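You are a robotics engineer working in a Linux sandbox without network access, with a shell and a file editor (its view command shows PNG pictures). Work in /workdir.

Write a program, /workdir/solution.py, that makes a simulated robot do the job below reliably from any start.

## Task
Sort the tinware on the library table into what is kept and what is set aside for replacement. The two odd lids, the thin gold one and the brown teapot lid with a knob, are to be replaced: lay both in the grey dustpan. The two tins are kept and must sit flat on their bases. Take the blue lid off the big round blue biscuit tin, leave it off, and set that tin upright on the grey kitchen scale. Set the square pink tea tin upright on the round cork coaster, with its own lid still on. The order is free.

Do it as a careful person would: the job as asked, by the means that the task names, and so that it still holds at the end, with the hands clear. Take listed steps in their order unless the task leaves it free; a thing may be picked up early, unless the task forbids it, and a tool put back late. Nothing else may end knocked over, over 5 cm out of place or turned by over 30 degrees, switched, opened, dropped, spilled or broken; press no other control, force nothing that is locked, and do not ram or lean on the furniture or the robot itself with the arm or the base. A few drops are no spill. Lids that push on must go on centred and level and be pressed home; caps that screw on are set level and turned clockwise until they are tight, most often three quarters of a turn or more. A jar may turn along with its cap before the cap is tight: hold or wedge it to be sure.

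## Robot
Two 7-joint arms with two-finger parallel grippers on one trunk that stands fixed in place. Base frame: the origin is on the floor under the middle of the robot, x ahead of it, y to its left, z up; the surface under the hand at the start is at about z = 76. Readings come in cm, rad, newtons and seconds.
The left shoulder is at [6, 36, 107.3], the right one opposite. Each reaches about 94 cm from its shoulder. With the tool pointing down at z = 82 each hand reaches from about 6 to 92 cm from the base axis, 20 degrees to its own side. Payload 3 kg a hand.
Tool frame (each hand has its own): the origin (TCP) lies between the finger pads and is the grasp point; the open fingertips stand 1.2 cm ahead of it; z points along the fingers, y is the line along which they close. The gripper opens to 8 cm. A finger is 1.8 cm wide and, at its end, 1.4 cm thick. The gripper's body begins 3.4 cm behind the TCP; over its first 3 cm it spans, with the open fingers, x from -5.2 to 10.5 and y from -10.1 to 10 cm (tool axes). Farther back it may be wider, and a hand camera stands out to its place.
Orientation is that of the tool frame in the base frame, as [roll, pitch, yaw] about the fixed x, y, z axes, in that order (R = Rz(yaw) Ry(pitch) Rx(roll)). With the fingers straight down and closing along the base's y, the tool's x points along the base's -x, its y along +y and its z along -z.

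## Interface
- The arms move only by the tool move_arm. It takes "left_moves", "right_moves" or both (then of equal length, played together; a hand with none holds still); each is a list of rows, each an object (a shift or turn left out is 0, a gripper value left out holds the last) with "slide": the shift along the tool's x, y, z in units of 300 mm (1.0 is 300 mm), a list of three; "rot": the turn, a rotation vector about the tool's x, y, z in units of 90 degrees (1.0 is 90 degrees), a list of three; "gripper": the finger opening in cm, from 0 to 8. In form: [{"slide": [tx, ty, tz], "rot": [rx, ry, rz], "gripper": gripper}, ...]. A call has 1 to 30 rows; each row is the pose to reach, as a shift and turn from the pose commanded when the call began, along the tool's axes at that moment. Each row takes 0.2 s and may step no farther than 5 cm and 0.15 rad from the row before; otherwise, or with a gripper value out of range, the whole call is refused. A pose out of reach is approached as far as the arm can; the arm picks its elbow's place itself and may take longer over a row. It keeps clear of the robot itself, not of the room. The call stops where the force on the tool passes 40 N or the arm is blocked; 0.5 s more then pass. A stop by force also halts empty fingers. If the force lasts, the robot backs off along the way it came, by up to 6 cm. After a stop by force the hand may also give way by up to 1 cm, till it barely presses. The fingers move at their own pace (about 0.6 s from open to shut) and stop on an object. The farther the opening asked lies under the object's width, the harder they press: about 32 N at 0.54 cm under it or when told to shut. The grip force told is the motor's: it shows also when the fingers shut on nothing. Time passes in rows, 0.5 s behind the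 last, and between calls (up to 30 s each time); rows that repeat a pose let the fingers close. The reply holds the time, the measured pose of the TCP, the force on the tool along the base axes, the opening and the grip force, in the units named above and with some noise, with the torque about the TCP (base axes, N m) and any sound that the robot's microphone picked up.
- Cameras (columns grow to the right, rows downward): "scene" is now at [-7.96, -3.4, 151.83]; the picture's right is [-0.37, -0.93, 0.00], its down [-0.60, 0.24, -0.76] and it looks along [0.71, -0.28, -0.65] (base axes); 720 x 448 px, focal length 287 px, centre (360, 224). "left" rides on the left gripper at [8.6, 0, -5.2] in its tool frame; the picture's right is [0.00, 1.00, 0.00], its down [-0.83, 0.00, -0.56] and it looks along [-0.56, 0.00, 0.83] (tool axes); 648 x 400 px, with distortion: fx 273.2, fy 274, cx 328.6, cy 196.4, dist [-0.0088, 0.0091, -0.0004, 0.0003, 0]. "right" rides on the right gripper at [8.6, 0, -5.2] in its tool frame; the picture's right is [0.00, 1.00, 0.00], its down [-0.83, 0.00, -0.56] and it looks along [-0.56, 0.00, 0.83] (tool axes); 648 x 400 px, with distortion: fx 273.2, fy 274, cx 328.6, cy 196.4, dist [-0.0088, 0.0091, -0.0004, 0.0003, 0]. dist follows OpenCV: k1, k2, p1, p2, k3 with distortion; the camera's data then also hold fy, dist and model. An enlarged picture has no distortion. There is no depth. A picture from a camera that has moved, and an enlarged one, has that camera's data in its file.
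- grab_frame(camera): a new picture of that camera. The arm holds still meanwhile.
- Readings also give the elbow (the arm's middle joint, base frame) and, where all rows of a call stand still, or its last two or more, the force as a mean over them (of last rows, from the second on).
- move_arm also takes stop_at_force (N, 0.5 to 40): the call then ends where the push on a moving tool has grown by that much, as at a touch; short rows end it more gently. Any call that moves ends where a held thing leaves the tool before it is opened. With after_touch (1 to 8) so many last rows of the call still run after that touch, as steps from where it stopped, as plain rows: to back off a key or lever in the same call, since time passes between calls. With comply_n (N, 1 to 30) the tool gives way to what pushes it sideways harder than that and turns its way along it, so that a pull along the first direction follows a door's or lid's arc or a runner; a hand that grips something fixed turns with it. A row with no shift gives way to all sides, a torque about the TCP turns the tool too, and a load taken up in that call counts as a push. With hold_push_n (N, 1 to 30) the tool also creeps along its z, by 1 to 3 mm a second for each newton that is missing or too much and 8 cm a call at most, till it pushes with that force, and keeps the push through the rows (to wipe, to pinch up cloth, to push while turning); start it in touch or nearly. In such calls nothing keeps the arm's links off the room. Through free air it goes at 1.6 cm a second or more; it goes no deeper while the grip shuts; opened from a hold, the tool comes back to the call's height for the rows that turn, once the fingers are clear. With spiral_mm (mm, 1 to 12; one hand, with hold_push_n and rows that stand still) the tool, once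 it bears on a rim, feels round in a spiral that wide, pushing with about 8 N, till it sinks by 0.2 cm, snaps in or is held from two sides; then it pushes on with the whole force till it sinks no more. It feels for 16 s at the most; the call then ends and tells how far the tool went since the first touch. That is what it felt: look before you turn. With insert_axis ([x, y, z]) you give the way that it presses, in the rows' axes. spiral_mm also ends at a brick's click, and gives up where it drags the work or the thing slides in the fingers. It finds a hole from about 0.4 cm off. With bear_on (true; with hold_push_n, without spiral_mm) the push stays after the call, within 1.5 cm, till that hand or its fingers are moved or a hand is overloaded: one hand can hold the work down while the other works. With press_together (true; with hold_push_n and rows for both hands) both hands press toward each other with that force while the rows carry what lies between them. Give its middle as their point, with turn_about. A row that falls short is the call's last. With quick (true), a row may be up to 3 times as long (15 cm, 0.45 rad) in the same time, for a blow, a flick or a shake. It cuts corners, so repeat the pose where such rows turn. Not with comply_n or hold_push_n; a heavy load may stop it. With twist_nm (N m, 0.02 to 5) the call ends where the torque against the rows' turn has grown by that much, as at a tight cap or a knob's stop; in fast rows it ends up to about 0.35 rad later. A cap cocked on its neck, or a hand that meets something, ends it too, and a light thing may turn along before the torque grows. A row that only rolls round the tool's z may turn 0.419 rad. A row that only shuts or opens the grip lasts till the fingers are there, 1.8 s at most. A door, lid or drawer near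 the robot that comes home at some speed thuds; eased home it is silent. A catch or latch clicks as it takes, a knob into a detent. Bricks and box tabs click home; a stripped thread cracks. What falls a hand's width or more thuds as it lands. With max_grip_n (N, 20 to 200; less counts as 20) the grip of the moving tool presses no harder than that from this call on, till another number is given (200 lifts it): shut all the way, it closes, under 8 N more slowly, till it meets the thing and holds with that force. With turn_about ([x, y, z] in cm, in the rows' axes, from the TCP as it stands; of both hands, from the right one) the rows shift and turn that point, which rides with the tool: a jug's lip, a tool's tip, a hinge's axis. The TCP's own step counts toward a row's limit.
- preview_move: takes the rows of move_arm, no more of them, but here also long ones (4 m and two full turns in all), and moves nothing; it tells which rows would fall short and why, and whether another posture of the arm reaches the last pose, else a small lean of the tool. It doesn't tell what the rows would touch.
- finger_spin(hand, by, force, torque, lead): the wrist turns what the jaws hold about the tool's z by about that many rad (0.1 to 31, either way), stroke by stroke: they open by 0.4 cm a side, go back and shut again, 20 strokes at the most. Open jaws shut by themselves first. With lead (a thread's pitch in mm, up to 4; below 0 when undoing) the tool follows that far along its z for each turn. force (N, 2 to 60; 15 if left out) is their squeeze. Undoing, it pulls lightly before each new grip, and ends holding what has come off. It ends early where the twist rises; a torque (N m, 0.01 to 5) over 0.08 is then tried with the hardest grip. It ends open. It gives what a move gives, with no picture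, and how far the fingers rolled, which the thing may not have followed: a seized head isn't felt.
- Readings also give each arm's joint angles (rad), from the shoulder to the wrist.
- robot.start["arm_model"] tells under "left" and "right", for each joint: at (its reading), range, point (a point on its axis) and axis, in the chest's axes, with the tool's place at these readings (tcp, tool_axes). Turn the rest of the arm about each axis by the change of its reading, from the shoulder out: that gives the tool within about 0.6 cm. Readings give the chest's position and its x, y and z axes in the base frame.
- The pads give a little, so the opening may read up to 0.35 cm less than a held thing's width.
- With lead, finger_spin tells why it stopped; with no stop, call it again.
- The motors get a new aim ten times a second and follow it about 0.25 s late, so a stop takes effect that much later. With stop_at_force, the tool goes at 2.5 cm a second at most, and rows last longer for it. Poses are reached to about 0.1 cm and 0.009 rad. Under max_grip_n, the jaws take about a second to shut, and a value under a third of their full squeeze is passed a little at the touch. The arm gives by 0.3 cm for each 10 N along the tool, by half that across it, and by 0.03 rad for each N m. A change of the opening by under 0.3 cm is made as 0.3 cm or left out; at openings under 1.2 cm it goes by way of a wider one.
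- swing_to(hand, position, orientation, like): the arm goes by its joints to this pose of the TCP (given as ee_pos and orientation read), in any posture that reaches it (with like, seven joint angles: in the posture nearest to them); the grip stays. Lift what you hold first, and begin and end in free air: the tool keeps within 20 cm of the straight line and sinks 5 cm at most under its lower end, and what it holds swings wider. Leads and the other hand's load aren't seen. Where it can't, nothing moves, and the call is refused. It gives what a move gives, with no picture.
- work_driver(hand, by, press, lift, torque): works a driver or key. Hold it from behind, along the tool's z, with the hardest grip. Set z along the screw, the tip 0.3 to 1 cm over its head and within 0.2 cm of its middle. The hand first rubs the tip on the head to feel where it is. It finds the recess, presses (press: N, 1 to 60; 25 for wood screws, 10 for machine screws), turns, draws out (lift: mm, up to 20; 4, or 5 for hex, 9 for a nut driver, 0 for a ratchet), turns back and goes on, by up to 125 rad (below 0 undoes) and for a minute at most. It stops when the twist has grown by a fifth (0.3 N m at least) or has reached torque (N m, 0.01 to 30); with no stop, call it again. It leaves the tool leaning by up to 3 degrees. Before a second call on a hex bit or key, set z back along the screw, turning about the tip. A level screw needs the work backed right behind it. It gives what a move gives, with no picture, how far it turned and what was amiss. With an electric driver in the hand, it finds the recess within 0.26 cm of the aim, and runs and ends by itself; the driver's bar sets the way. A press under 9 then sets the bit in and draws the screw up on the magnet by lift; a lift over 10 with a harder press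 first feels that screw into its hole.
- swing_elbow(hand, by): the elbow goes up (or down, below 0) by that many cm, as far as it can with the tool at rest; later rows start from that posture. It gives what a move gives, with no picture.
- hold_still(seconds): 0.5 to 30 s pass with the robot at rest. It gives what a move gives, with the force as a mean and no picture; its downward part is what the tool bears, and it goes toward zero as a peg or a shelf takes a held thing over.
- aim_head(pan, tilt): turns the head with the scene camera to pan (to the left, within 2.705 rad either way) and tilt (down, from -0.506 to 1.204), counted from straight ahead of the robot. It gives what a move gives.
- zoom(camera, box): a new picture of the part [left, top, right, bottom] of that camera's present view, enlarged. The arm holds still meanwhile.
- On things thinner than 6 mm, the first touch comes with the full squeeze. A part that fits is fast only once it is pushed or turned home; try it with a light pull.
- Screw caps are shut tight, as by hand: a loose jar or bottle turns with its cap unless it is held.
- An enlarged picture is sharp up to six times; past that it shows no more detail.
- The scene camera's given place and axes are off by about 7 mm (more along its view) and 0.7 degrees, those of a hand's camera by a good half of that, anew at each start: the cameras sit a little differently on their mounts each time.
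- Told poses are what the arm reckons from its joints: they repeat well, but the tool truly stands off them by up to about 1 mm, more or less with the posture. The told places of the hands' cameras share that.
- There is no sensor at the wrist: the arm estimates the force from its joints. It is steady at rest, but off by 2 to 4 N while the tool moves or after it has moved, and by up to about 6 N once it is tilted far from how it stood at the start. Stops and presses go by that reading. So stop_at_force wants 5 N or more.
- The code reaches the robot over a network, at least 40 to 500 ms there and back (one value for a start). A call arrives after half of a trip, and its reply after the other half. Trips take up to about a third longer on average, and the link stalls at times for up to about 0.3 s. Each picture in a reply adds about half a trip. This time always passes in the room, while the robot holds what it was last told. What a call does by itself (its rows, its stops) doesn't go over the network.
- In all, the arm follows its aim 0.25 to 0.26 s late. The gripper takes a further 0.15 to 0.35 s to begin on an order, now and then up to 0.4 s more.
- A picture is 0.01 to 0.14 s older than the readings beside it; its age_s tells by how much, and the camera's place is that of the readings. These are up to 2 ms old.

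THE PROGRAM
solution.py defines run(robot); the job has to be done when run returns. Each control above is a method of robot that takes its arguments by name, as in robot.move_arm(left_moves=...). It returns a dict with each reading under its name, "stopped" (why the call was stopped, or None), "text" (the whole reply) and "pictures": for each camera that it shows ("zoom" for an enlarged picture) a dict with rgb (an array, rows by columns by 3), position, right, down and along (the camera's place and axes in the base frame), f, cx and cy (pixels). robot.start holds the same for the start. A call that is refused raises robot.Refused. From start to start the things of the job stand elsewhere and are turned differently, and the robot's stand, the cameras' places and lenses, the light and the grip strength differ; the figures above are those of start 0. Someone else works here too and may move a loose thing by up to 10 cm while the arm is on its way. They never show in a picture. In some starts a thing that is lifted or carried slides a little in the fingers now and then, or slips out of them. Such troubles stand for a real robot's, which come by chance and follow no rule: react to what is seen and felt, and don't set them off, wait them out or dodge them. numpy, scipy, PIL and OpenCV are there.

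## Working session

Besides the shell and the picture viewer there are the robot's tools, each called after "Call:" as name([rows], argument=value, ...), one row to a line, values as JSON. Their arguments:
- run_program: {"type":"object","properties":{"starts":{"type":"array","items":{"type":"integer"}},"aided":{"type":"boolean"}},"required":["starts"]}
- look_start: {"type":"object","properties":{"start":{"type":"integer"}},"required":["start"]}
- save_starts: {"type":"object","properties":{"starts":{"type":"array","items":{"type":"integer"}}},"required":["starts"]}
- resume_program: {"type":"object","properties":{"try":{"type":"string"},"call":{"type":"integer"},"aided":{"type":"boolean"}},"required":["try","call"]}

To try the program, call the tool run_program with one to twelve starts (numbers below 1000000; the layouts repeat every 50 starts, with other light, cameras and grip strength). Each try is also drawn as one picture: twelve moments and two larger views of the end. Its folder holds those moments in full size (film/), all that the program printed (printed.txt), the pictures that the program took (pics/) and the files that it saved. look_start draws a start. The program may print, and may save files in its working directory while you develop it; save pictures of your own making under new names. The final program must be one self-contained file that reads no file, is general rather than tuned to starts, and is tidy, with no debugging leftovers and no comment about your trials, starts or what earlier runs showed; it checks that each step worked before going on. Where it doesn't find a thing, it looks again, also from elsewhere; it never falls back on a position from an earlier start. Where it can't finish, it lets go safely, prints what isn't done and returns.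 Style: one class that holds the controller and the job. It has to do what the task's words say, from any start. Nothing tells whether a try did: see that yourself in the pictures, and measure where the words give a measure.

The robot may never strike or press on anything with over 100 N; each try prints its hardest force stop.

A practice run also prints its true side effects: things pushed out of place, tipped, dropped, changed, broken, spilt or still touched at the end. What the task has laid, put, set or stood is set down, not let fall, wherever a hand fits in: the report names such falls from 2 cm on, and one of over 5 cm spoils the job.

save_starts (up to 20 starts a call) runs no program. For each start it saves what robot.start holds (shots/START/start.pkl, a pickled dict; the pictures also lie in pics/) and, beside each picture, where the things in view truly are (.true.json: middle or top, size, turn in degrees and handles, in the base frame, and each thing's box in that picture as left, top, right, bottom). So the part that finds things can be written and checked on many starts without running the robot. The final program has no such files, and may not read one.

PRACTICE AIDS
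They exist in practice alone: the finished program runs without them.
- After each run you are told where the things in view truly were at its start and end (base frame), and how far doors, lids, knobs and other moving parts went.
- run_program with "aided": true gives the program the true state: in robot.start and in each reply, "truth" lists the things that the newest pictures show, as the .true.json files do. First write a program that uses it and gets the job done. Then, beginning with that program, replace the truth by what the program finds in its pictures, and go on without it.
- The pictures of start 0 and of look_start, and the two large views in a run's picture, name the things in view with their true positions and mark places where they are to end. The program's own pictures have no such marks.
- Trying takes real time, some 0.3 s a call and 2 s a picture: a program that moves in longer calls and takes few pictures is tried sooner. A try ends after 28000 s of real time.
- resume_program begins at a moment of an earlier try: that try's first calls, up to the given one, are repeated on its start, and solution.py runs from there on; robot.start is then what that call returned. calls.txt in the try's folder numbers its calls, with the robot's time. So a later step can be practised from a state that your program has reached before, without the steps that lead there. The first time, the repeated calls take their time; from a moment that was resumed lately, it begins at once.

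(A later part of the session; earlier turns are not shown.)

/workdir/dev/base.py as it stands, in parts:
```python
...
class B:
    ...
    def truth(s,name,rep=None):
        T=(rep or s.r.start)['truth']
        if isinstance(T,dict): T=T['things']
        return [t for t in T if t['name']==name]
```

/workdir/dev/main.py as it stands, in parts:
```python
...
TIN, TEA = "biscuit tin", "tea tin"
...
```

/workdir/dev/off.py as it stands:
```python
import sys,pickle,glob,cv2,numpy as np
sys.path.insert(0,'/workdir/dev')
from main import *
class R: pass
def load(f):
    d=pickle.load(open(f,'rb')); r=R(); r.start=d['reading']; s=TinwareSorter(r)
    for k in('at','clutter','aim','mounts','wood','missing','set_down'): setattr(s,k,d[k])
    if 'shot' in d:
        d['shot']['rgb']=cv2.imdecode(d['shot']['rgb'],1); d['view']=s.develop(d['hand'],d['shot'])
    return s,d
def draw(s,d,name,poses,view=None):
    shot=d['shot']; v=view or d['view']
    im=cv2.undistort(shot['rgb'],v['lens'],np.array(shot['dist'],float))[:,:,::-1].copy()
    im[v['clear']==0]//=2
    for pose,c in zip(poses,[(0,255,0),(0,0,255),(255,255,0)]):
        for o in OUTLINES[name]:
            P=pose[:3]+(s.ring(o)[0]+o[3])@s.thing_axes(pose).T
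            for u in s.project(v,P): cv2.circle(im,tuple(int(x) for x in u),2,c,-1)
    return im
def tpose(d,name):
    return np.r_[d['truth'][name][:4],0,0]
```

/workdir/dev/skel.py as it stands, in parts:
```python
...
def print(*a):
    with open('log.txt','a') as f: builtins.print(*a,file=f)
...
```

```bash
cd /workdir; sed -n '/plan gold/,$p' runs/014_start2/log.txt | cut -c1-330
```

```text
plan gold lid {'hand': 'right', 'tilt': 0.0, 'offset': [0.0, -4.35, 1.4], 'goal': [35.17, -40.66, 76.35], 'start': 0.79, 'end': 0.79, 'entry': 0.0, 'exit': 0.0, 'cost': 28.66}
  touch 0.33
  approach True ([-0.03, 0.0, 0.15], 'tilt', 4.0) shows 0.93 0.86 0.75 call 55
  in_hand True w 0.04 f 32.8 [-0.22, -4.34, 1.4] ([0.06, 0.15, 0.36], 'tilt', 3.0) shows 0.85 call 58
  route 29 top 10.2
  STOP right {'pace': 2.5, 'sink': 1.0} at [39.11, -40.51, 84.85, 0.79, -0.0] to [38.09, -43.89, 81.0, 0.79, 0.0] stopped in row 6 (right hand): the held thing left the tool; the commanded pose is now the measured one call 62 held gold lid
  in_hand False w 0.0 f 25.2 [0.0, -4.35, 1.4] ([0.42, -2.74, 7.15],) shows 0.16 call 63
  in_hand False w 0.0 f 25.2 [0.0, -4.35, 1.4] ([0.42, -2.74, 7.15],) shows 0.18 call 64
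survey t=163 call 69 tea tin 0.85, biscuit tin 0.85, blue lid 0.91, dustpan 0.62, scale 0.78, gold lid 0.73, teapot lid 0.92, coaster 0.91 
plan gold lid {'hand': 'right', 'tilt': 0.0, 'offset': [0.0, -4.35, 1.4], 'goal': [35.66, -40.76, 76.35], 'start': 0.52, 'end': 0.52, 'entry': 0.0, 'exit': 0.0, 'cost': 113.73}
  touch 0.01
  approach True ([-0.08, -0.02, 0.05],) shows 0.94 0.92 0.76 call 80
  in_hand True w 0.15 f 31.8 [0.01, -4.35, 1.4] ([0.01, 0.08, 0.08],) shows 0.84 call 83
  route 6 top 7.6
  in_hand True w 0.15 f 32.0 [-0.03, -4.35, 1.4] ([0.05, 0.02, 0.16], 'tilt', 1.0) shows 0.88 call 85
  touch 0.19
survey t=217 call 93 tea tin 0.85, biscuit tin 0.85, blue lid 0.91, dustpan 0.72, scale 0.77, gold lid 0.90, teapot lid 0.92, coaster 0.91 
plan blue lid {'hand': 'left', 'tilt': 0.0, 'offset': [0.0, 0.0, 3.2], 'goal': [51.0, 34.0, 76.0], 'start': -0.26, 'end': -0.26, 'entry': 0.0, 'exit': 0.0, 'cost': 0.26}
  touch -0.14
  approach True ([0.02, -0.05, 0.0],) shows 0.94 0.91 0.72 call 104
  in_hand True w 1.99 f 32.3 [0.0, 0.0, 3.2]   call 106
  route 15 top 10.5
  in_hand True w 1.96 f 31.5 [0.0, 0.0, 3.2]   call 108
  touch 0.25
survey t=276 call 116 tea tin 0.85, biscuit tin 0.82, blue lid 0.92, dustpan 0.69, scale 0.78, gold lid 0.90, teapot lid 0.93, coaster 0.91 
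plan biscuit tin {'hand': 'left', 'tilt': 0.0, 'offset': [0.0, 9.65, 6.2], 'goal': [88.63, 0.55, 77.8], 'start': 0.52, 'end': 1.05, 'entry': 0.0, 'exit': 0.0, 'cost': 54.03}
  approach True ([-0.02, 0.07, 0.0],) shows 0.90 0.81 0.36 call 125
  in_hand True w 0.29 f 32.0 [-0.24, 9.65, 6.2] ([1.33, 0.49, 3.2],) shows 0.55 call 128
  route 19 top 5.0
  !! moved coaster [65.1, -7.2, 76.0, -3.12, 0.0] [65.2, -7.8, 76.0, 3.11, 0.0] call 129 held biscuit tin
  !! moved scale [89.8, -1.0, 76.0, 0.0, 0.0] [97.5, -3.4, 76.0, -0.26, 0.0] call 130 held biscuit tin
  !! moved scale [97.5, -3.4, 76.0, -0.26, 0.0] [99.8, -4.0, 76.0, -0.23, 0.0] call 131 held biscuit tin
  STOP left {'pace': 1.5, 'sink': 1.0} at [72.85, 8.52, 87.8, 0.9, 0.02] to [80.16, 5.16, 87.2, 1.05, 0.0] stopped in row 6 (left hand): the force on the tool passed its limit at 47 N (the readings are from after the stop); the commanded pose is now the measured one call 131 held biscuit tin
  in_hand True w 0.29 f 31.8 [0.1, 9.65, 6.2] ([1.76, 0.76, 6.1], 'tilt', 8.0) shows 0.45 call 132
  route 15 top 5.6
  in_hand True w 0.27 f 32.0 [-0.08, 9.65, 6.2] ([1.28, 0.38, 3.59], 'tilt', 1.0) shows 0.47 call 135
  STOP left {'pace': 0.3, 'guard': 6} at [52.14, 18.15, 85.42, 0.53, 0.01] to [52.09, 18.27, 83.5, 0.52, 0.0] stopped in row 3 (left hand): the force on the tool changed by as much as was asked; the commanded pose now lies on the row's line, as far along as the tool got call 137 held biscuit tin
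  touch 3.22
  in_hand True w 0.27 f 32.2 [0.02, 9.65, 6.2] ([1.12, 0.39, 3.22],) shows 0.49 call 139
  STOP left {'pace': 0.3, 'guard': 6} at [52.12, 18.13, 85.42, 0.53, 0.01] to [52.14, 18.11, 83.5, 0.53, 0.01] stopped in row 3 (left hand): the force on the tool changed by as much as was asked; the commanded pose now lies on the row's line, as far along as the tool got call 140 held biscuit tin
  touch 3.25
  STOP left {'sink': 3.0} at [38.09, 61.48, 111.03, 0.3, -0.0] to [38.0, 62.0, 110.0, 0.3, 0.0] time: 342.3 left_ee_pos: [38.09, 61.48, 111.03] left_orientation: [3.124, 0.002, -2.84] left_contact_force: [-2.2, -1.0, -0.1] left_moment: [0.12, -0.27, -0.01] left_width: 3.17 left_grip_force: 0.0 left_joint angles: [-0.22, -0.496, 
survey t=348 call 148 tea tin 0.80, biscuit tin 0.81, blue lid 0.93, dustpan 0.69, scale 0.77, gold lid 0.89, teapot lid 0.92, coaster 0.90 
  preview right hand would fall short: row 6, 7, 8 (row 6: the arm is stretched; short by 10.4 cm and 0.367 rad; another posture of the arm reaches the last pose)
  preview right hand would fall short: row 6, 7, 8 (row 6: the arm is stretched; short by 15.2 cm and 0.436 rad; another posture of the arm reaches the last pose)
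  preview right hand would fall short: row 6, 7, 8 (row 6: the arm is stretched; short by 11.3 cm and 0.82 rad; another posture of the arm reaches the last pose)
  preview right hand would fall short: row 6, 7, 8 (row 6: the arm is stretched; short by 10.5 cm and 0.122 rad; another posture of the arm reaches the last pose)
  preview right hand would fall short: row 6, 7, 8 (row 6: the arm is stretched; short by 10.4 cm and 0.367 rad; another posture of the arm reaches the last pose)
  preview right hand would fall short: row 6, 7, 8 (row 6: the arm is stretched; short by 14.0 cm and 0.785 rad; another posture of the arm reaches the last pose)
  preview right hand would fall short: row 6, 7, 8 (row 6: the arm is stretched; short by 11.1 cm and 0.646 rad; another posture of the arm reaches the last pose)
  preview right hand would fall short: row 6, 7, 8 (row 6: the arm is stretched; short by 13.1 cm and 0.995 rad; another posture of the arm reaches the last pose)
  preview right hand would fall short: row 6, 7, 8 (row 6: the arm is stretched; short by 12.0 cm and 0.995 rad; another posture of the arm reaches the last pose)
  preview right hand would fall short: row 6, 7, 8 (row 6: the arm is stretched; short by 10.5 cm and 0.122 rad; another posture of the arm reaches the last pose)
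  preview right hand would fall short: row 6, 7, 8 (row 6: the arm is stretched; short by 11.3 cm and 0.82 rad; another posture of the arm reaches the last pose)
  preview right hand would fall short: row 6, 7, 8 (row 6: the arm is stretched; short by 14.9 cm and 0.611 rad; another posture of the arm reaches the last pose)
plan biscuit tin None
survey t=348 call 162 tea tin 0.80, biscuit tin 0.81, blue lid 0.92, dustpan 0.69, scale 0.77, gold lid 0.90, teapot lid 0.92, coaster 0.90 
  preview right hand would fall short: row 6, 7, 8 (row 6: the arm is stretched; short by 11.1 cm and 0.646 rad; another posture of the arm reaches the last pose)
  preview right hand would fall short: row 6, 7, 8 (row 6: the arm is stretched; short by 14.0 cm and 0.785 rad; another posture of the arm reaches the last pose)
  preview right hand would fall short: row 6, 7, 8 (row 6: the arm is stretched; short by 12.0 cm and 0.995 rad; another posture of the arm reaches the last pose)
  preview right hand would fall short: row 6, 7, 8 (row 6: the arm is stretched; short by 13.2 cm and 0.995 rad; another posture of the arm reaches the last pose)
  preview right hand would fall short: row 6, 7, 8 (row 6: the arm is stretched; short by 11.3 cm and 0.82 rad; another posture of the arm reaches the last pose)
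  preview right hand would fall short: row 6, 7, 8 (row 6: the arm is stretched; short by 10.5 cm and 0.122 rad; another posture of the arm reaches the last pose)
  preview right hand would fall short: row 6, 7, 8 (row 6: the arm is stretched; short by 10.4 cm and 0.367 rad; another posture of the arm reaches the last pose)
  preview right hand would fall short: row 6, 7, 8 (row 6: the arm is stretched; short by 14.0 cm and 0.785 rad; another posture of the arm reaches the last pose)
  preview right hand would fall short: row 6, 7, 8 (row 6: the arm is stretched; short by 11.1 cm and 0.646 rad; another posture of the arm reaches the last pose)
  preview right hand would fall short: row 6, 7, 8 (row 6: the arm is stretched; short by 13.2 cm and 0.995 rad; another posture of the arm reaches the last pose)
  preview right hand would fall short: row 6, 7, 8 (row 6: the arm is stretched; short by 12.0 cm and 0.995 rad; another posture of the arm reaches the last pose)
  preview right hand would fall short: row 6, 7, 8 (row 6: the arm is stretched; short by 10.5 cm and 0.122 rad; another posture of the arm reaches the last pose)
plan biscuit tin None
survey t=348 call 176 tea tin 0.80, biscuit tin 0.81, blue lid 0.92, dustpan 0.69, scale 0.77, gold lid 0.90, teapot lid 0.93, coaster 0.90 
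  preview right hand would fall short: row 6, 7, 8 (row 6: the arm is stretched; short by 11.4 cm and 0.82 rad; another posture of the arm reaches the last pose)
  preview right hand would fall short: row 6, 7, 8 (row 6: the arm is stretched; short by 15.0 cm and 0.611 rad; another posture of the arm reaches the last pose)
  preview right hand would fall short: row 6, 7, 8 (row 6: the arm is stretched; short by 11.0 cm and 0.628 rad; another posture of the arm reaches the last pose)
  preview right hand would fall short: row 6, 7, 8 (row 6: the arm is stretched; short by 14.0 cm and 0.785 rad; another posture of the arm reaches the last pose)
  preview right hand would fall short: row 6, 7, 8 (row 6: the arm is stretched; short by 12.0 cm and 0.995 rad; another posture of the arm reaches the last pose)
  preview right hand would fall short: row 6, 7, 8 (row 6: the arm is stretched; short by 13.2 cm and 0.995 rad; another posture of the arm reaches the last pose)
  preview right hand would fall short: row 6, 7, 8 (row 6: the arm is stretched; short by 11.4 cm and 0.82 rad; another posture of the arm reaches the last pose)
  preview right hand would fall short: row 6, 7, 8 (row 6: the arm is stretched; short by 10.5 cm and 0.122 rad; another posture of the arm reaches the last pose)
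  preview right hand would fall short: row 6, 7, 8 (row 6: the arm is stretched; short by 10.4 cm and 0.384 rad; another posture of the arm reaches the last pose)
  preview right hand would fall short: row 6, 7, 8 (row 6: the arm is stretched; short by 14.0 cm and 0.785 rad; another posture of the arm reaches the last pose)
  preview right hand would fall short: row 6, 7, 8 (row 6: the arm is stretched; short by 11.0 cm and 0.628 rad; another posture of the arm reaches the last pose)
  preview right hand would fall short: row 6, 7, 8 (row 6: the arm is stretched; short by 13.2 cm and 0.995 rad; another posture of the arm reaches the last pose)
plan biscuit tin None
survey t=348 call 190 tea tin 0.80, biscuit tin 0.81, blue lid 0.92, dustpan 0.70, scale 0.77, gold lid 0.90, teapot lid 0.92, coaster 0.90 
  preview right hand would fall short: row 6, 7, 8 (row 6: the arm is stretched; short by 12.0 cm and 0.995 rad; another posture of the arm reaches the last pose)
  preview right hand would fall short: row 6, 7, 8 (row 6: the arm is stretched; short by 10.5 cm and 0.122 rad; another posture of the arm reaches the last pose)
  preview right hand would fall short: row 6, 7, 8 (row 6: the arm is stretched; short by 11.3 cm and 0.803 rad; another posture of the arm reaches the last pose)
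  preview right hand would fall short: row 6, 7, 8 (row 6: joint 3 at its end (1 is at the shoulder); short by 14.8 cm and 0.611 rad; another posture of the arm reaches the last pose)
  preview right hand would fall short: row 6, 7, 8 (row 6: the arm is stretched; short by 11.1 cm and 0.646 rad; another posture of the arm reaches the last pose)
  preview right hand would fall short: row 6, 7, 8 (row 6: the arm is stretched; short by 14.0 cm and 0.785 rad; another posture of the arm reaches the last pose)
  preview right hand would fall short: row 6, 7, 8 (row 6: the arm is stretched; short by 12.0 cm and 0.995 rad; another posture of the arm reaches the last pose)
  preview right hand would fall short: row 6, 7, 8 (row 6: the arm is stretched; short by 13.2 cm and 0.995 rad; another posture of the arm reaches the last pose)
  preview right hand would fall short: row 6, 7, 8 (row 6: the arm is stretched; short by 11.3 cm and 0.803 rad; another posture of the arm reaches the last pose)
  preview right hand would fall short: row 6, 7, 8 (row 6: the arm is stretched; short by 10.5 cm and 0.122 rad; another posture of the arm reaches the last pose)
  preview left hand would fall short: row 6, 7, 8 (row 6: the arm is stretched; short by 12.0 cm and 0.611 rad; another posture of the arm reaches the last pose)
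  preview right hand would fall short: row 6, 7, 8 (row 6: the arm is stretched; short by 10.4 cm and 0.367 rad; another posture of the arm reaches the last pose)
plan biscuit tin None
survey t=348 call 204 tea tin 0.81, biscuit tin 0.81, blue lid 0.92, dustpan 0.69, scale 0.77, gold lid 0.90, teapot lid 0.93, coaster 0.90 
  preview right hand would fall short: row 6, 7, 8 (row 6: the arm is stretched; short by 14.0 cm and 0.785 rad; another posture of the arm reaches the last pose)
  preview left hand would fall short: row 6, 7, 8 (row 6: the arm is stretched; short by 10.9 cm and 0.471 rad; another posture of the arm reaches the last pose)
  preview right hand would fall short: row 6, 7, 8 (row 6: the arm is stretched; short by 11.1 cm and 0.646 rad; another posture of the arm reaches the last pose)
  preview left hand would fall short: row 6, 7, 8 (row 6: the arm is stretched; short by 11.4 cm and 1.065 rad; another posture of the arm reaches the last pose)
  preview right hand would fall short: row 6, 7, 8 (row 6: the arm is stretched; short by 13.3 cm and 1.012 rad; another posture of the arm reaches the last pose)
  preview left hand would fall short: row 6, 7, 8 (row 6: the arm is stretched; short by 11.1 cm and 0.733 rad; another posture of the arm reaches the last pose)
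  preview right hand would fall short: row 6, 7, 8 (row 6: the arm is stretched; short by 12.0 cm and 0.995 rad; another posture of the arm reaches the last pose)
  preview left hand would fall short: row 6, 7, 8 (row 6: the arm is stretched; short by 10.6 cm and 0.052 rad; another posture of the arm reaches the last pose)
  preview right hand would fall short: row 6, 7, 8 (row 6: the arm is stretched; short by 10.6 cm and 0.122 rad; another posture of the arm reaches the last pose)
  preview left hand would fall short: row 6, 7, 8 (row 6: the arm is stretched; short by 11.2 cm and 0.977 rad; another posture of the arm reaches the last pose)
  preview right hand would fall short: row 6, 7, 8 (row 6: the arm is stretched; short by 11.4 cm and 0.82 rad; another posture of the arm reaches the last pose)
  preview left hand would fall short: row 6, 7, 8 (row 6: the arm is stretched; short by 12.0 cm and 0.611 rad; another posture of the arm reaches the last pose)
plan biscuit tin None
survey t=348 call 218 tea tin 0.80, biscuit tin 0.81, blue lid 0.92, dustpan 0.69, scale 0.77, gold lid 0.90, teapot lid 0.92, coaster 0.90 
plan tea tin {'hand': 'right', 'tilt': 0.0, 'offset': [0.0, 0.0, 8.7], 'goal': [65.17, -8.15, 76.6], 'start': 0.27, 'end': 0.26, 'entry': -1.0, 'exit': -1.0, 'cost': 0.06}
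  approach True ([-0.09, -0.02, 0.0], 'yaw', -0.3) shows 0.83 0.84 0.64 call 228
  in_hand True w 7.35 f 31.6 [0.0, 0.0, 8.7]   call 230
  route 25 top 1.8
  in_hand True w 7.35 f 31.9 [0.0, 0.0, 8.7]   call 234
  touch 0.15
survey t=499 call 243 tea tin 0.84, biscuit tin 0.90, blue lid 0.92, dustpan 0.68, scale 0.77, gold lid 0.90, teapot lid 0.92, coaster 0.55 
END teapot lid [0.5, 4.9] z76.3 t0 gold lid [3.8, -6.5] z76.4 t0 blue lid [-23.7, -8.1] z76.0 t0 biscuit tin [-45.9, 3.2] z76.0 t0 tea tin [-0.2, -0.0] z76.6 t0 tealid [0.0, 0.0, 9.8]
```

```bash
cd /workdir && for s in 1 5 9 14 16; do echo "== $s"; grep -E 'STOP|FIND|!!|approach|False|preview|END|SWING' runs/014_start$s/log.txt | cut -c1-230; done
```

```text
== 1
  approach True ([-0.02, -0.05, 0.0],) shows 0.54 0.72 0.55 call 31
  approach True ([0.04, 0.02, 0.15], 'tilt', 4.0) shows 0.90 0.91 0.71 call 56
  STOP left {'sink': 3.0} at [37.0, 54.77, 109.52, 0.28, -0.0] to [38.0, 62.0, 110.0, 0.3, 0.0] time: 136.7 left_ee_pos: [37.0, 54.77, 109.52] left_orientation: [-3.142, 0.004, -2.862] left_contact_force: [-1.0, 0.1, -1.0] left_mo
  approach True ([0.03, 0.03, 0.0],) shows 0.94 0.90 0.78 call 85
  approach True ([0.02, -0.06, 0.0],) shows 0.86 0.80 0.63 call 106
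  approach True ([0.01, -0.04, 0.0], 'yaw', 0.5) shows 0.91 0.88 0.70 call 131
END teapot lid [0.6, -4.9] z76.3 t0 gold lid [0.6, 5.4] z76.3 t0 blue lid [-31.8, -41.3] z76.0 t0 biscuit tin [0.1, 0.4] z77.8 t0 tea tin [0.6, 0.1] z76.6 t0 tealid [0.0, 0.0, 9.8]
== 5
  approach True ([0.01, -0.02, 0.0],) shows 0.57 0.74 0.69 call 31
  approach True ([-0.04, -0.08, 0.15], 'tilt', 4.0) shows 0.94 0.95 0.83 call 55
  approach True ([-0.01, -0.05, 0.0],) shows 0.94 0.90 0.81 call 83
  approach True ([-0.08, 0.12, 0.0],) shows 0.91 0.79 0.62 call 104
  approach True ([-0.14, -0.06, 0.0], 'yaw', -0.0) shows 0.90 0.85 0.69 call 129
END teapot lid [0.2, 4.8] z76.3 t0 gold lid [-0.6, -5.4] z76.3 t0 blue lid [-46.6, -23.0] z76.0 t0 biscuit tin [-0.6, -0.2] z77.8 t0 tea tin [-0.0, -0.1] z76.6 t0 tealid [0.0, 0.0, 9.8]
== 9
  approach True ([-0.0, -0.02, 0.0],) shows 0.46 0.65 0.48 call 31
  approach True ([0.11, 0.0, 0.15], 'tilt', 4.0) shows 0.93 0.92 0.74 call 56
  STOP right {'pace': 2.5, 'sink': 1.0} at [45.0, 2.9, 90.18, -0.0, -0.0] to [44.56, -1.51, 90.2, -0.0, 0.0] stopped in row 5 (right hand): the held thing left the tool; the commanded pose is now the measured one call 60 held gold
  in_hand False w 0.0 f 25.5 [0.0, -4.35, 1.4] ([-0.29, -2.65, 4.58], 'tilt', 4.0) shows 0.18 call 61
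  STOP right {'pace': 0.3, 'guard': 6} at [44.99, 2.86, 88.46, -0.0, -0.0] to [45.0, 2.9, 87.25, -0.0, -0.0] stopped in row 8 (right hand): the force on the tool changed by as much as was asked; the commanded pose now lies on the 
  !! moved tea tin [45.2, -3.0, 76.0, 0.4, 0.0] [45.2, -4.2, 76.0, 0.38, 0.0] call 65 held gold lid
  approach True ([0.1, -0.01, 0.35], 'tilt', 4.0) shows 0.93 0.89 0.76 call 80
  approach True ([0.03, -0.0, 0.0],) shows 0.94 0.92 0.83 call 107
  approach True ([-0.0, 0.2, 0.0],) shows 0.89 0.82 0.74 call 128
  approach True ([-0.03, -0.01, 0.0], 'yaw', 0.1) shows 0.89 0.83 0.64 call 153
END teapot lid [0.5, -5.1] z76.3 t0 gold lid [0.4, 4.8] z76.3 t0 blue lid [-38.1, -35.6] z76.0 t0 biscuit tin [0.1, 0.2] z77.8 t0 tea tin [-0.1, 0.1] z76.6 t0 tealid [0.0, 0.0, 9.8]
== 14
  approach True ([-0.03, -0.04, 0.0],) shows 0.62 0.74 0.60 call 31
  STOP right {'pace': 2.5, 'sink': 1.0} at [60.78, -24.44, 88.35, -0.6, -0.4] to [57.05, -27.03, 88.31, -0.17, -0.4] stopped in row 8 (right hand): the held thing left the tool; the commanded pose is now the measured one call 34 h
  in_hand False w 0.0 f 25.4 [0.0, 0.0, 3.8]   call 34
  in_hand False w 0.0 f 25.4 [0.0, 0.0, 3.8]   call 34
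  approach True ([-0.14, -0.04, 0.0],) shows 0.61 0.70 0.48 call 48
  approach True ([0.12, 0.02, 0.15], 'tilt', 4.0) shows 0.94 0.87 0.81 call 72
  approach True ([0.06, -0.05, 0.0],) shows 0.92 0.87 0.65 call 100
  approach True ([0.0, 0.05, 0.0],) shows 0.91 0.83 0.51 call 121
  approach True ([-0.15, -0.02, 0.0], 'yaw', -0.7) shows 0.91 0.62 0.70 call 146
END teapot lid [3.2, 6.3] z76.3 t0 gold lid [0.1, -5.3] z76.3 t0 blue lid [-50.5, -12.8] z76.0 t0 biscuit tin [-0.2, 0.4] z77.8 t0 tea tin [0.1, -0.1] z76.6 t0 tealid [0.0, 0.0, 9.8]
== 16
  approach True ([-0.04, -0.12, 0.0],) shows 0.56 0.72 0.66 call 31
  approach True ([0.03, 0.07, 0.15], 'tilt', 4.0) shows 0.91 0.93 0.75 call 55
  approach True ([0.04, -0.0, 0.0],) shows 0.94 0.91 0.78 call 83
  approach True ([0.05, -0.07, 0.0],) shows 0.87 0.83 0.50 call 104
  approach True ([-0.1, 0.0, 0.0], 'yaw', -0.3) shows 0.92 0.85 0.67 call 129
END teapot lid [0.7, -4.4] z76.3 t0 gold lid [0.5, 5.8] z76.3 t0 blue lid [-30.5, -39.9] z76.0 t0 biscuit tin [-1.2, 1.7] z77.8 t0 tea tin [-0.1, 0.3] z76.6 t0 tealid [0.0, 0.0, 9.8]
```

```bash
cd /workdir && cat > dev/t1.py <<'E'
from off import *
ims=[]
for f in ['view_125','view_128','view_132','view_135']:
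    s,d=load('/workdir/runs/014_start2/%s.pkl'%f); r=d['reading']
    print(f,r['left_ee_pos'],r['left_width'],r['left_contact_force'],r['left_moment'],np.round(d['truth'][TIN],2),np.round(s.at[TIN],2))
    ims.append(draw(s,d,TIN,[s.at[TIN],tpose(d,TIN)]))
cv2.imwrite('/workdir/dev/o.png',np.vstack([np.hstack(ims[:2]),np.hstack(ims[2:])]))
for st in (1,5,9,14,16):
    for f in sorted(glob.glob('/workdir/runs/014_start%d/view*'%st)):
        d=pickle.load(open(f,'rb'))
        if 'biscuit' in d['tag']:
            h=d['hand']; r=d['reading']; print(st,f[-7:-4],d['tag'][:4],r[h+'_ee_pos'][2],r[h+'_width'],r[h+'_contact_force'],r[h+'_moment'],np.round(d['truth'][TIN][[2,4]],2))
E
cd dev && python3 t1.py; sed -n 120,132p ../runs/014_start2/calls.txt
```

```text
view_125 [52.2, 18.32, 82.25] 3.15 [-3.1, 0.7, 2.2] [-0.06, -0.36, -0.06] [57.    9.9  76.   -1.57  0.  ] [56.98  9.97 76.    0.    0.    0.  ]
view_128 [52.31, 18.37, 85.4] 0.29 [0.4, -0.5, 3.1] [0.11, -0.01, 0.36] [56.1   9.7  76.   -1.69  0.  ] [57.23 10.07 79.2   0.53  0.    0.  ]
view_132 [72.85, 8.52, 87.8] 0.29 [-9.4, 3.2, 1.6] [-0.15, -0.06, -0.37] [78.6   1.7  75.5  -1.36  8.  ] [80.42  2.54 81.6   0.9   0.    0.  ]
view_135 [52.27, 18.13, 85.69] 0.27 [-0.5, 0.5, -3.4] [-0.05, -0.22, 0.04] [56.    9.5  75.9  -1.69  1.  ] [57.12  9.79 79.49  0.54  0.    0.  ]
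1 101 appr 96.22 3.15 [0.7, 0.6, 0.4] [-0.26, 0.05, 0.05] [76.  0.]
1 103 appr 88.21 3.15 [-0.8, 1.7, 0.2] [-0.06, -0.24, 0.04] [76.  0.]
1 106 appr 82.16 3.15 [-1.0, -0.7, 1.0] [0.01, -0.19, -0.02] [76.  0.]
1 109 held 85.2 0.29 [0.4, 0.9, -5.5] [0.24, 0.43, -0.06] [78.8  1. ]
1 113 held 87.32 0.29 [-0.1, 0.5, -4.3] [0.28, 0.36, -0.17] [81.  0.]
5 099 appr 96.2 3.24 [1.0, -2.7, 0.0] [0.36, 0.07, 0.01] [76.  0.]
5 101 appr 88.19 3.24 [1.3, -1.7, 1.7] [0.23, -0.08, -0.06] [76.  0.]
5 104 appr 82.17 3.24 [1.6, -1.5, 1.2] [0.2, 0.13, -0.07] [76.  0.]
5 107 held 85.12 0.37 [0.3, 0.2, -7.5] [0.55, 0.1, 0.04] [78.4  1. ]
5 111 held 87.31 0.28 [0.4, -0.1, -4.9] [0.22, 0.39, 0.09] [80.8  1. ]
9 123 appr 96.19 3.2 [-1.5, -0.5, 1.0] [0.11, -0.21, -0.08] [76.  0.]
9 125 appr 88.12 3.2 [-1.0, 0.3, 1.1] [0.07, -0.01, -0.03] [76.  0.]
9 128 appr 82.17 3.2 [-2.0, -1.6, 2.0] [0.26, -0.37, 0.04] [76.  0.]
9 131 held 85.22 0.43 [-2.4, -0.4, -4.8] [0.33, 0.29, 0.01] [78.6  1. ]
9 135 held 87.99 0.44 [-1.7, -0.1, -2.5] [0.09, 0.19, 0.04] [81.2  2. ]
14 116 appr 96.23 3.19 [0.5, 0.1, 0.6] [-0.12, 0.03, 0.14] [76.  0.]
14 118 appr 88.28 3.19 [0.4, 0.7, 0.3] [-0.22, -0.04, 0.19] [76.  0.]
14 121 appr 82.25 3.19 [0.8, 0.0, 1.2] [-0.11, 0.16, 0.38] [76.  0.]
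14 124 held 85.23 0.45 [-0.1, 0.7, -5.8] [0.02, 0.41, 0.0] [78.6  1. ]
14 128 held 88.32 0.45 [0.3, 0.7, -5.3] [-0.34, 0.41, 0.2] [81.4  2. ]
16 099 appr 96.24 3.15 [0.3, -3.1, 1.8] [0.36, -0.01, 0.02] [76.  0.]
16 101 appr 88.3 3.15 [0.1, -1.1, 0.1] [-0.04, 0.1, 0.01] [76.  0.]
16 104 appr 82.19 3.15 [1.0, -2.7, 1.4] [0.26, 0.05, 0.12] [76.  0.]
16 107 held 85.22 0.29 [1.6, -2.4, -5.9] [0.5, 0.53, -0.15] [78.8  1. ]
16 111 held 87.3 0.29 [1.1, -2.5, -4.8] [0.44, 0.62, -0.04] [80.8  1. ]
120 290.4 s grab_frame
121 293.0 s move_arm
122 293.5 s grab_frame
123 295.2 s move_arm
124 299.4 s move_arm
125 299.9 s grab_frame
126 302.2 s move_arm
127 304.9 s move_arm
128 305.4 s grab_frame
129 309.6 s move_arm
130 313.0 s move_arm
131 315.1 s move_arm
132 315.6 s grab_frame
```

View /workdir/dev/o.png

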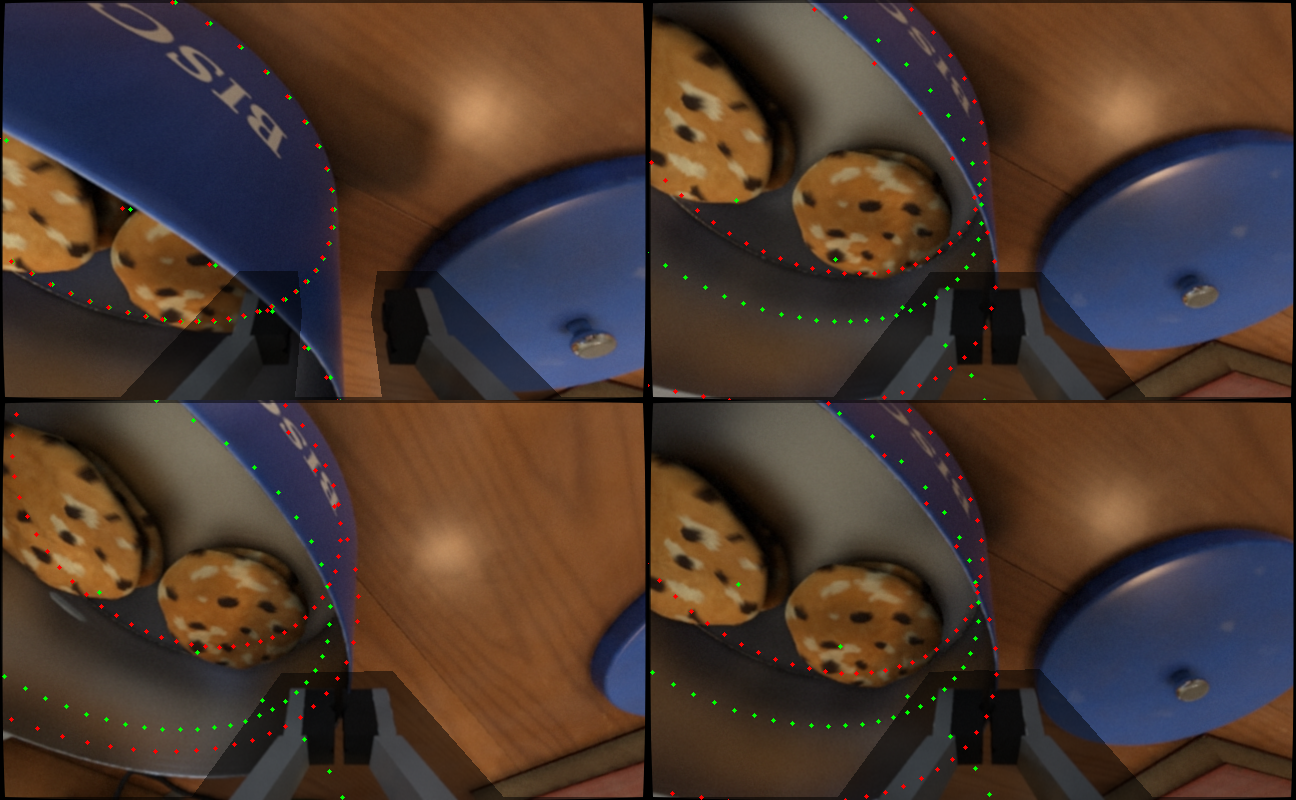

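```bash
cd /workdir && sed -n '/plan gold/,/survey/p' runs/014_start9/log.txt | head -12 | cut -c1-250; grep STOP runs/014_start1/log.txt | cut -c1-700; grep -A4 'plan tea tin' runs/014_start1/log.txt | cut -c1-200;  grep -h 'plan ' runs/014_start{1,5,9,14,16}/log.txt | sed -E "s/'(offset|entry|exit)': (\[[^]]*\]|[-0-9.]*),? ?//g" | tr -d "'{}" | cut -c1-140
```

```text
plan gold lid {'hand': 'right', 'tilt': 0.0, 'offset': [0.0, -4.35, 1.4], 'goal': [41.97, -32.37, 76.35], 'start': 0.0, 'end': 0.0, 'entry': 0.0, 'exit': 0.0, 'cost': 2.31}
  touch 0.32
  approach True ([0.11, 0.0, 0.15], 'tilt', 4.0) shows 0.93 0.92 0.74 call 56
  in_hand True w 0.08 f 34.5 [-0.23, -4.34, 1.4] ([0.23, 0.06, 0.46], 'tilt', 4.0) shows 0.90 call 59
  route 26 top 12.8
  STOP right {'pace': 2.5, 'sink': 1.0} at [45.0, 2.9, 90.18, -0.0, -0.0] to [44.56, -1.51, 90.2, -0.0, 0.0] stopped in row 5 (right hand): the held thing left the tool; the commanded pose is now the measured one call 60 held gold lid
  in_hand False w 0.0 f 25.5 [0.0, -4.35, 1.4] ([-0.29, -2.65, 4.58], 'tilt', 4.0) shows 0.18 call 61
  in_hand True w 0.0 f 25.5 [1.01, -4.23, 1.4] ([-1.3, -2.77, 4.58], 'tilt', 4.0) shows 0.34 call 62
  STOP right {'pace': 0.3, 'guard': 6} at [44.99, 2.86, 88.46, -0.0, -0.0] to [45.0, 2.9, 87.25, -0.0, -0.0] stopped in row 8 (right hand): the force on the tool changed by as much as was asked; the commanded pose now lies on the row's line, as far a
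  touch 0.77
  !! moved tea tin [45.2, -3.0, 76.0, 0.4, 0.0] [45.2, -4.2, 76.0, 0.38, 0.0] call 65 held gold lid
survey t=150 call 69 tea tin 0.85, biscuit tin 0.90, blue lid 0.79, dustpan 0.75, scale 0.79, gold lid 0.93, teapot lid 0.93, coaster 0.63 
  STOP left {'sink': 3.0} at [37.0, 54.77, 109.52, 0.28, -0.0] to [38.0, 62.0, 110.0, 0.3, 0.0] time: 136.7 left_ee_pos: [37.0, 54.77, 109.52] left_orientation: [-3.142, 0.004, -2.862] left_contact_force: [-1.0, 0.1, -1.0] left_moment: [-0.06, 0.06, 0.06] left_width: 2.41 left_grip_force: 0.0 left_joint angles: [0.229, -0.775, -0.66, 2.56, -0.4 call 70 survey
plan tea tin {'hand': 'right', 'tilt': 0.0, 'offset': [0.0, 0.0, 8.7], 'goal': [59.91, 2.09, 76.6], 'start': 1.13, 'end': 1.05, 'entry': -1.0, 'exit': -1.0, 'cost': -0.11}
  approach True ([0.01, -0.04, 0.0], 'yaw', 0.5) shows 0.91 0.88 0.70 call 131
  in_hand True w 7.36 f 38.9 [0.0, 0.0, 8.7]   call 133
  route 16 top 1.8
  in_hand True w 7.36 f 38.5 [0.0, 0.0, 8.7]   call 136
plan teapot lid hand: right, tilt: 0.0, goal: [44.5, -35.43, 76.35], start: -0.79, end: -0.52, cost: 2.24
plan gold lid hand: left, tilt: 0.0, goal: [34.58, -36.48, 76.35], start: 0.0, end: 0.0, cost: 3.23
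plan blue lid hand: left, tilt: 0.0, goal: [51.0, 44.0, 76.0], start: -0.26, end: -0.26, cost: 0.29
plan biscuit tin hand: left, tilt: 0.0, goal: [90.07, 9.54, 77.8], start: 1.05, end: 1.05, cost: 4.57
plan tea tin hand: right, tilt: 0.0, goal: [59.91, 2.09, 76.6], start: 1.13, end: 1.05, cost: -0.11
plan teapot lid hand: left, tilt: 0.0, goal: [41.26, -24.61, 76.35], start: -1.05, end: -0.52, cost: 0.93
plan gold lid hand: left, tilt: 0.0, goal: [31.24, -24.32, 76.35], start: 0.0, end: 0.0, cost: 2.57
plan blue lid hand: left, tilt: 0.0, goal: [46.0, 44.0, 76.0], start: -0.26, end: -0.26, cost: 0.32
plan biscuit tin hand: left, tilt: 0.0, goal: [84.8, 9.4, 77.8], start: 0.52, end: 1.05, cost: 1.65
plan tea tin hand: right, tilt: 0.0, goal: [60.5, -0.13, 76.6], start: 0.46, end: 0.52, cost: -0.02
plan teapot lid hand: left, tilt: 0.0, goal: [31.97, -32.53, 76.35], start: -0.79, end: -0.26, cost: 2.57
plan gold lid hand: right, tilt: 0.0, goal: [41.97, -32.37, 76.35], start: 0.0, end: 0.0, cost: 2.31
plan gold lid hand: right, tilt: 0.0, goal: [41.98, -32.36, 76.35], start: 1.05, end: 0.0, cost: 2.78
plan blue lid hand: left, tilt: 0.0, goal: [46.0, 39.0, 76.0], start: 0.0, end: 0.0, cost: 0.3
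plan biscuit tin hand: left, tilt: 0.0, goal: [85.09, 4.51, 77.8], start: -1.83, end: -1.83, cost: 2.76
plan tea tin hand: right, tilt: 0.0, goal: [59.26, -6.03, 76.6], start: 0.39, end: 0.52, cost: -0.21
plan teapot lid hand: right, tilt: -0.4, goal: [41.8, -37.23, 76.35], start: -1.05, end: 1.57, cost: 9.61
plan teapot lid hand: right, tilt: 0.0, goal: [43.37, -40.21, 76.35], start: -1.31, end: 0.0, cost: 4.03
plan gold lid hand: left, tilt: 0.0, goal: [31.83, -37.35, 76.35], start: -0.52, end: -1.05, cost: 70.06
plan blue lid hand: left, tilt: 0.0, goal: [46.0, 34.0, 76.0], start: -0.26, end: -0.26, cost: 0.28
plan biscuit tin hand: right, tilt: 0.0, goal: [84.71, -0.61, 77.8], start: 1.31, end: 1.83, cost: 3.31
plan tea tin hand: left, tilt: 0.0, goal: [56.92, -8.95, 76.6], start: -0.28, end: -0.26, cost: 0.24
plan teapot lid hand: right, tilt: 0.0, goal: [43.85, -33.19, 76.35], start: -1.05, end: -0.26, cost: 2.6
plan gold lid hand: left, tilt: 0.0, goal: [33.9, -33.46, 76.35], start: 0.0, end: 0.0, cost: 2.93
plan blue lid hand: left, tilt: 0.0, goal: [51.0, 34.0, 76.0], start: -0.26, end: -0.26, cost: 0.26
plan biscuit tin hand: left, tilt: 0.0, goal: [88.71, 0.44, 77.8], start: 1.05, end: 1.05, cost: 61.01
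plan tea tin hand: left, tilt: 0.0, goal: [65.54, -7.44, 76.6], start: -0.18, end: -0.26, cost: 0.29
```

```bash
cd /workdir && python3 - <<'E'
import json,numpy as np
T=json.load(open('runs/014_start1/truth.json'))
for k in T:
    if int(k)>=126: print(k,T[k]['tag'],np.round(T[k]['truth'].get('tea tin'),2),T[k].get('right_ee_pos'),T[k].get('right_orientation'),T[k].get('right_width'))
E
tail -22 runs/014_start1/calls.txt | tr '\n' ';'; tail -4 runs/014_start1/log.txt | cut -c1-200; ls runs/014_start1/pics | tail -30 | tr '\n' ' '
```

```text
127 approach tea tin [34.2  12.1  76.    1.12  0.  ] None None None
130 approach tea tin [34.2  12.1  76.    1.12  0.  ] None None None
144 survey [60.    1.4  76.6   0.93  0.  ] None None None
145 survey [60.    1.4  76.6   0.93  0.  ] None None None
124 250.4 s move_arm;125 250.5 s grab_frame;126 252.7 s move_arm;127 252.7 s grab_frame;128 253.8 s move_arm;129 257.4 s move_arm;130 257.5 s grab_frame;131 261.4 s move_arm;132 263.1 s move_arm;133 264.4 s move_arm;134 268.0 s move_arm;135 270.7 s move_arm;136 273.3 s move_arm;137 274.8 s move_arm;138 275.6 s move_arm;139 278.1 s move_arm;140 279.3 s move_arm;141 282.1 s move_arm;142 283.7 s move_arm;143 289.0 s move_arm;144 289.1 s zoom;145 289.2 s zoom;  in_hand True w 7.36 f 38.5 [0.0, 0.0, 8.7]   call 136
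  touch 0.54
survey t=289 call 145 tea tin 0.82, biscuit tin 0.88, blue lid 0.91, dustpan 0.79, scale 0.42, gold lid 0.92, teapot lid 0.94, coaster 0.36 
END teapot lid [0.6, -4.9] z76.3 t0 gold lid [0.6, 5.4] z76.3 t0 blue lid [-31.8, -41.3] z76.0 t0 biscuit tin [0.1, 0.4] z77.8 t0 tea tin [0.6, 0.1] z76.6 t0 tealid [0.0, 0.0, 9.8]
107_left.json 107_left.png 120_zoom.json 120_zoom.png 121_zoom.json 121_zoom.png 126_left.json 126_left.png 128_left.json 128_left.png 132_left.json 132_left.png 135_left.json 135_left.png 140_left.json 140_left.png 148_zoom.json 148_zoom.png 149_zoom.json 149_zoom.png 153_right.json 153_right.png 156_right.json 156_right.png 159_right.json 159_right.png 175_zoom.json 175_zoom.png 176_zoom.json 176_zoom.png 
```

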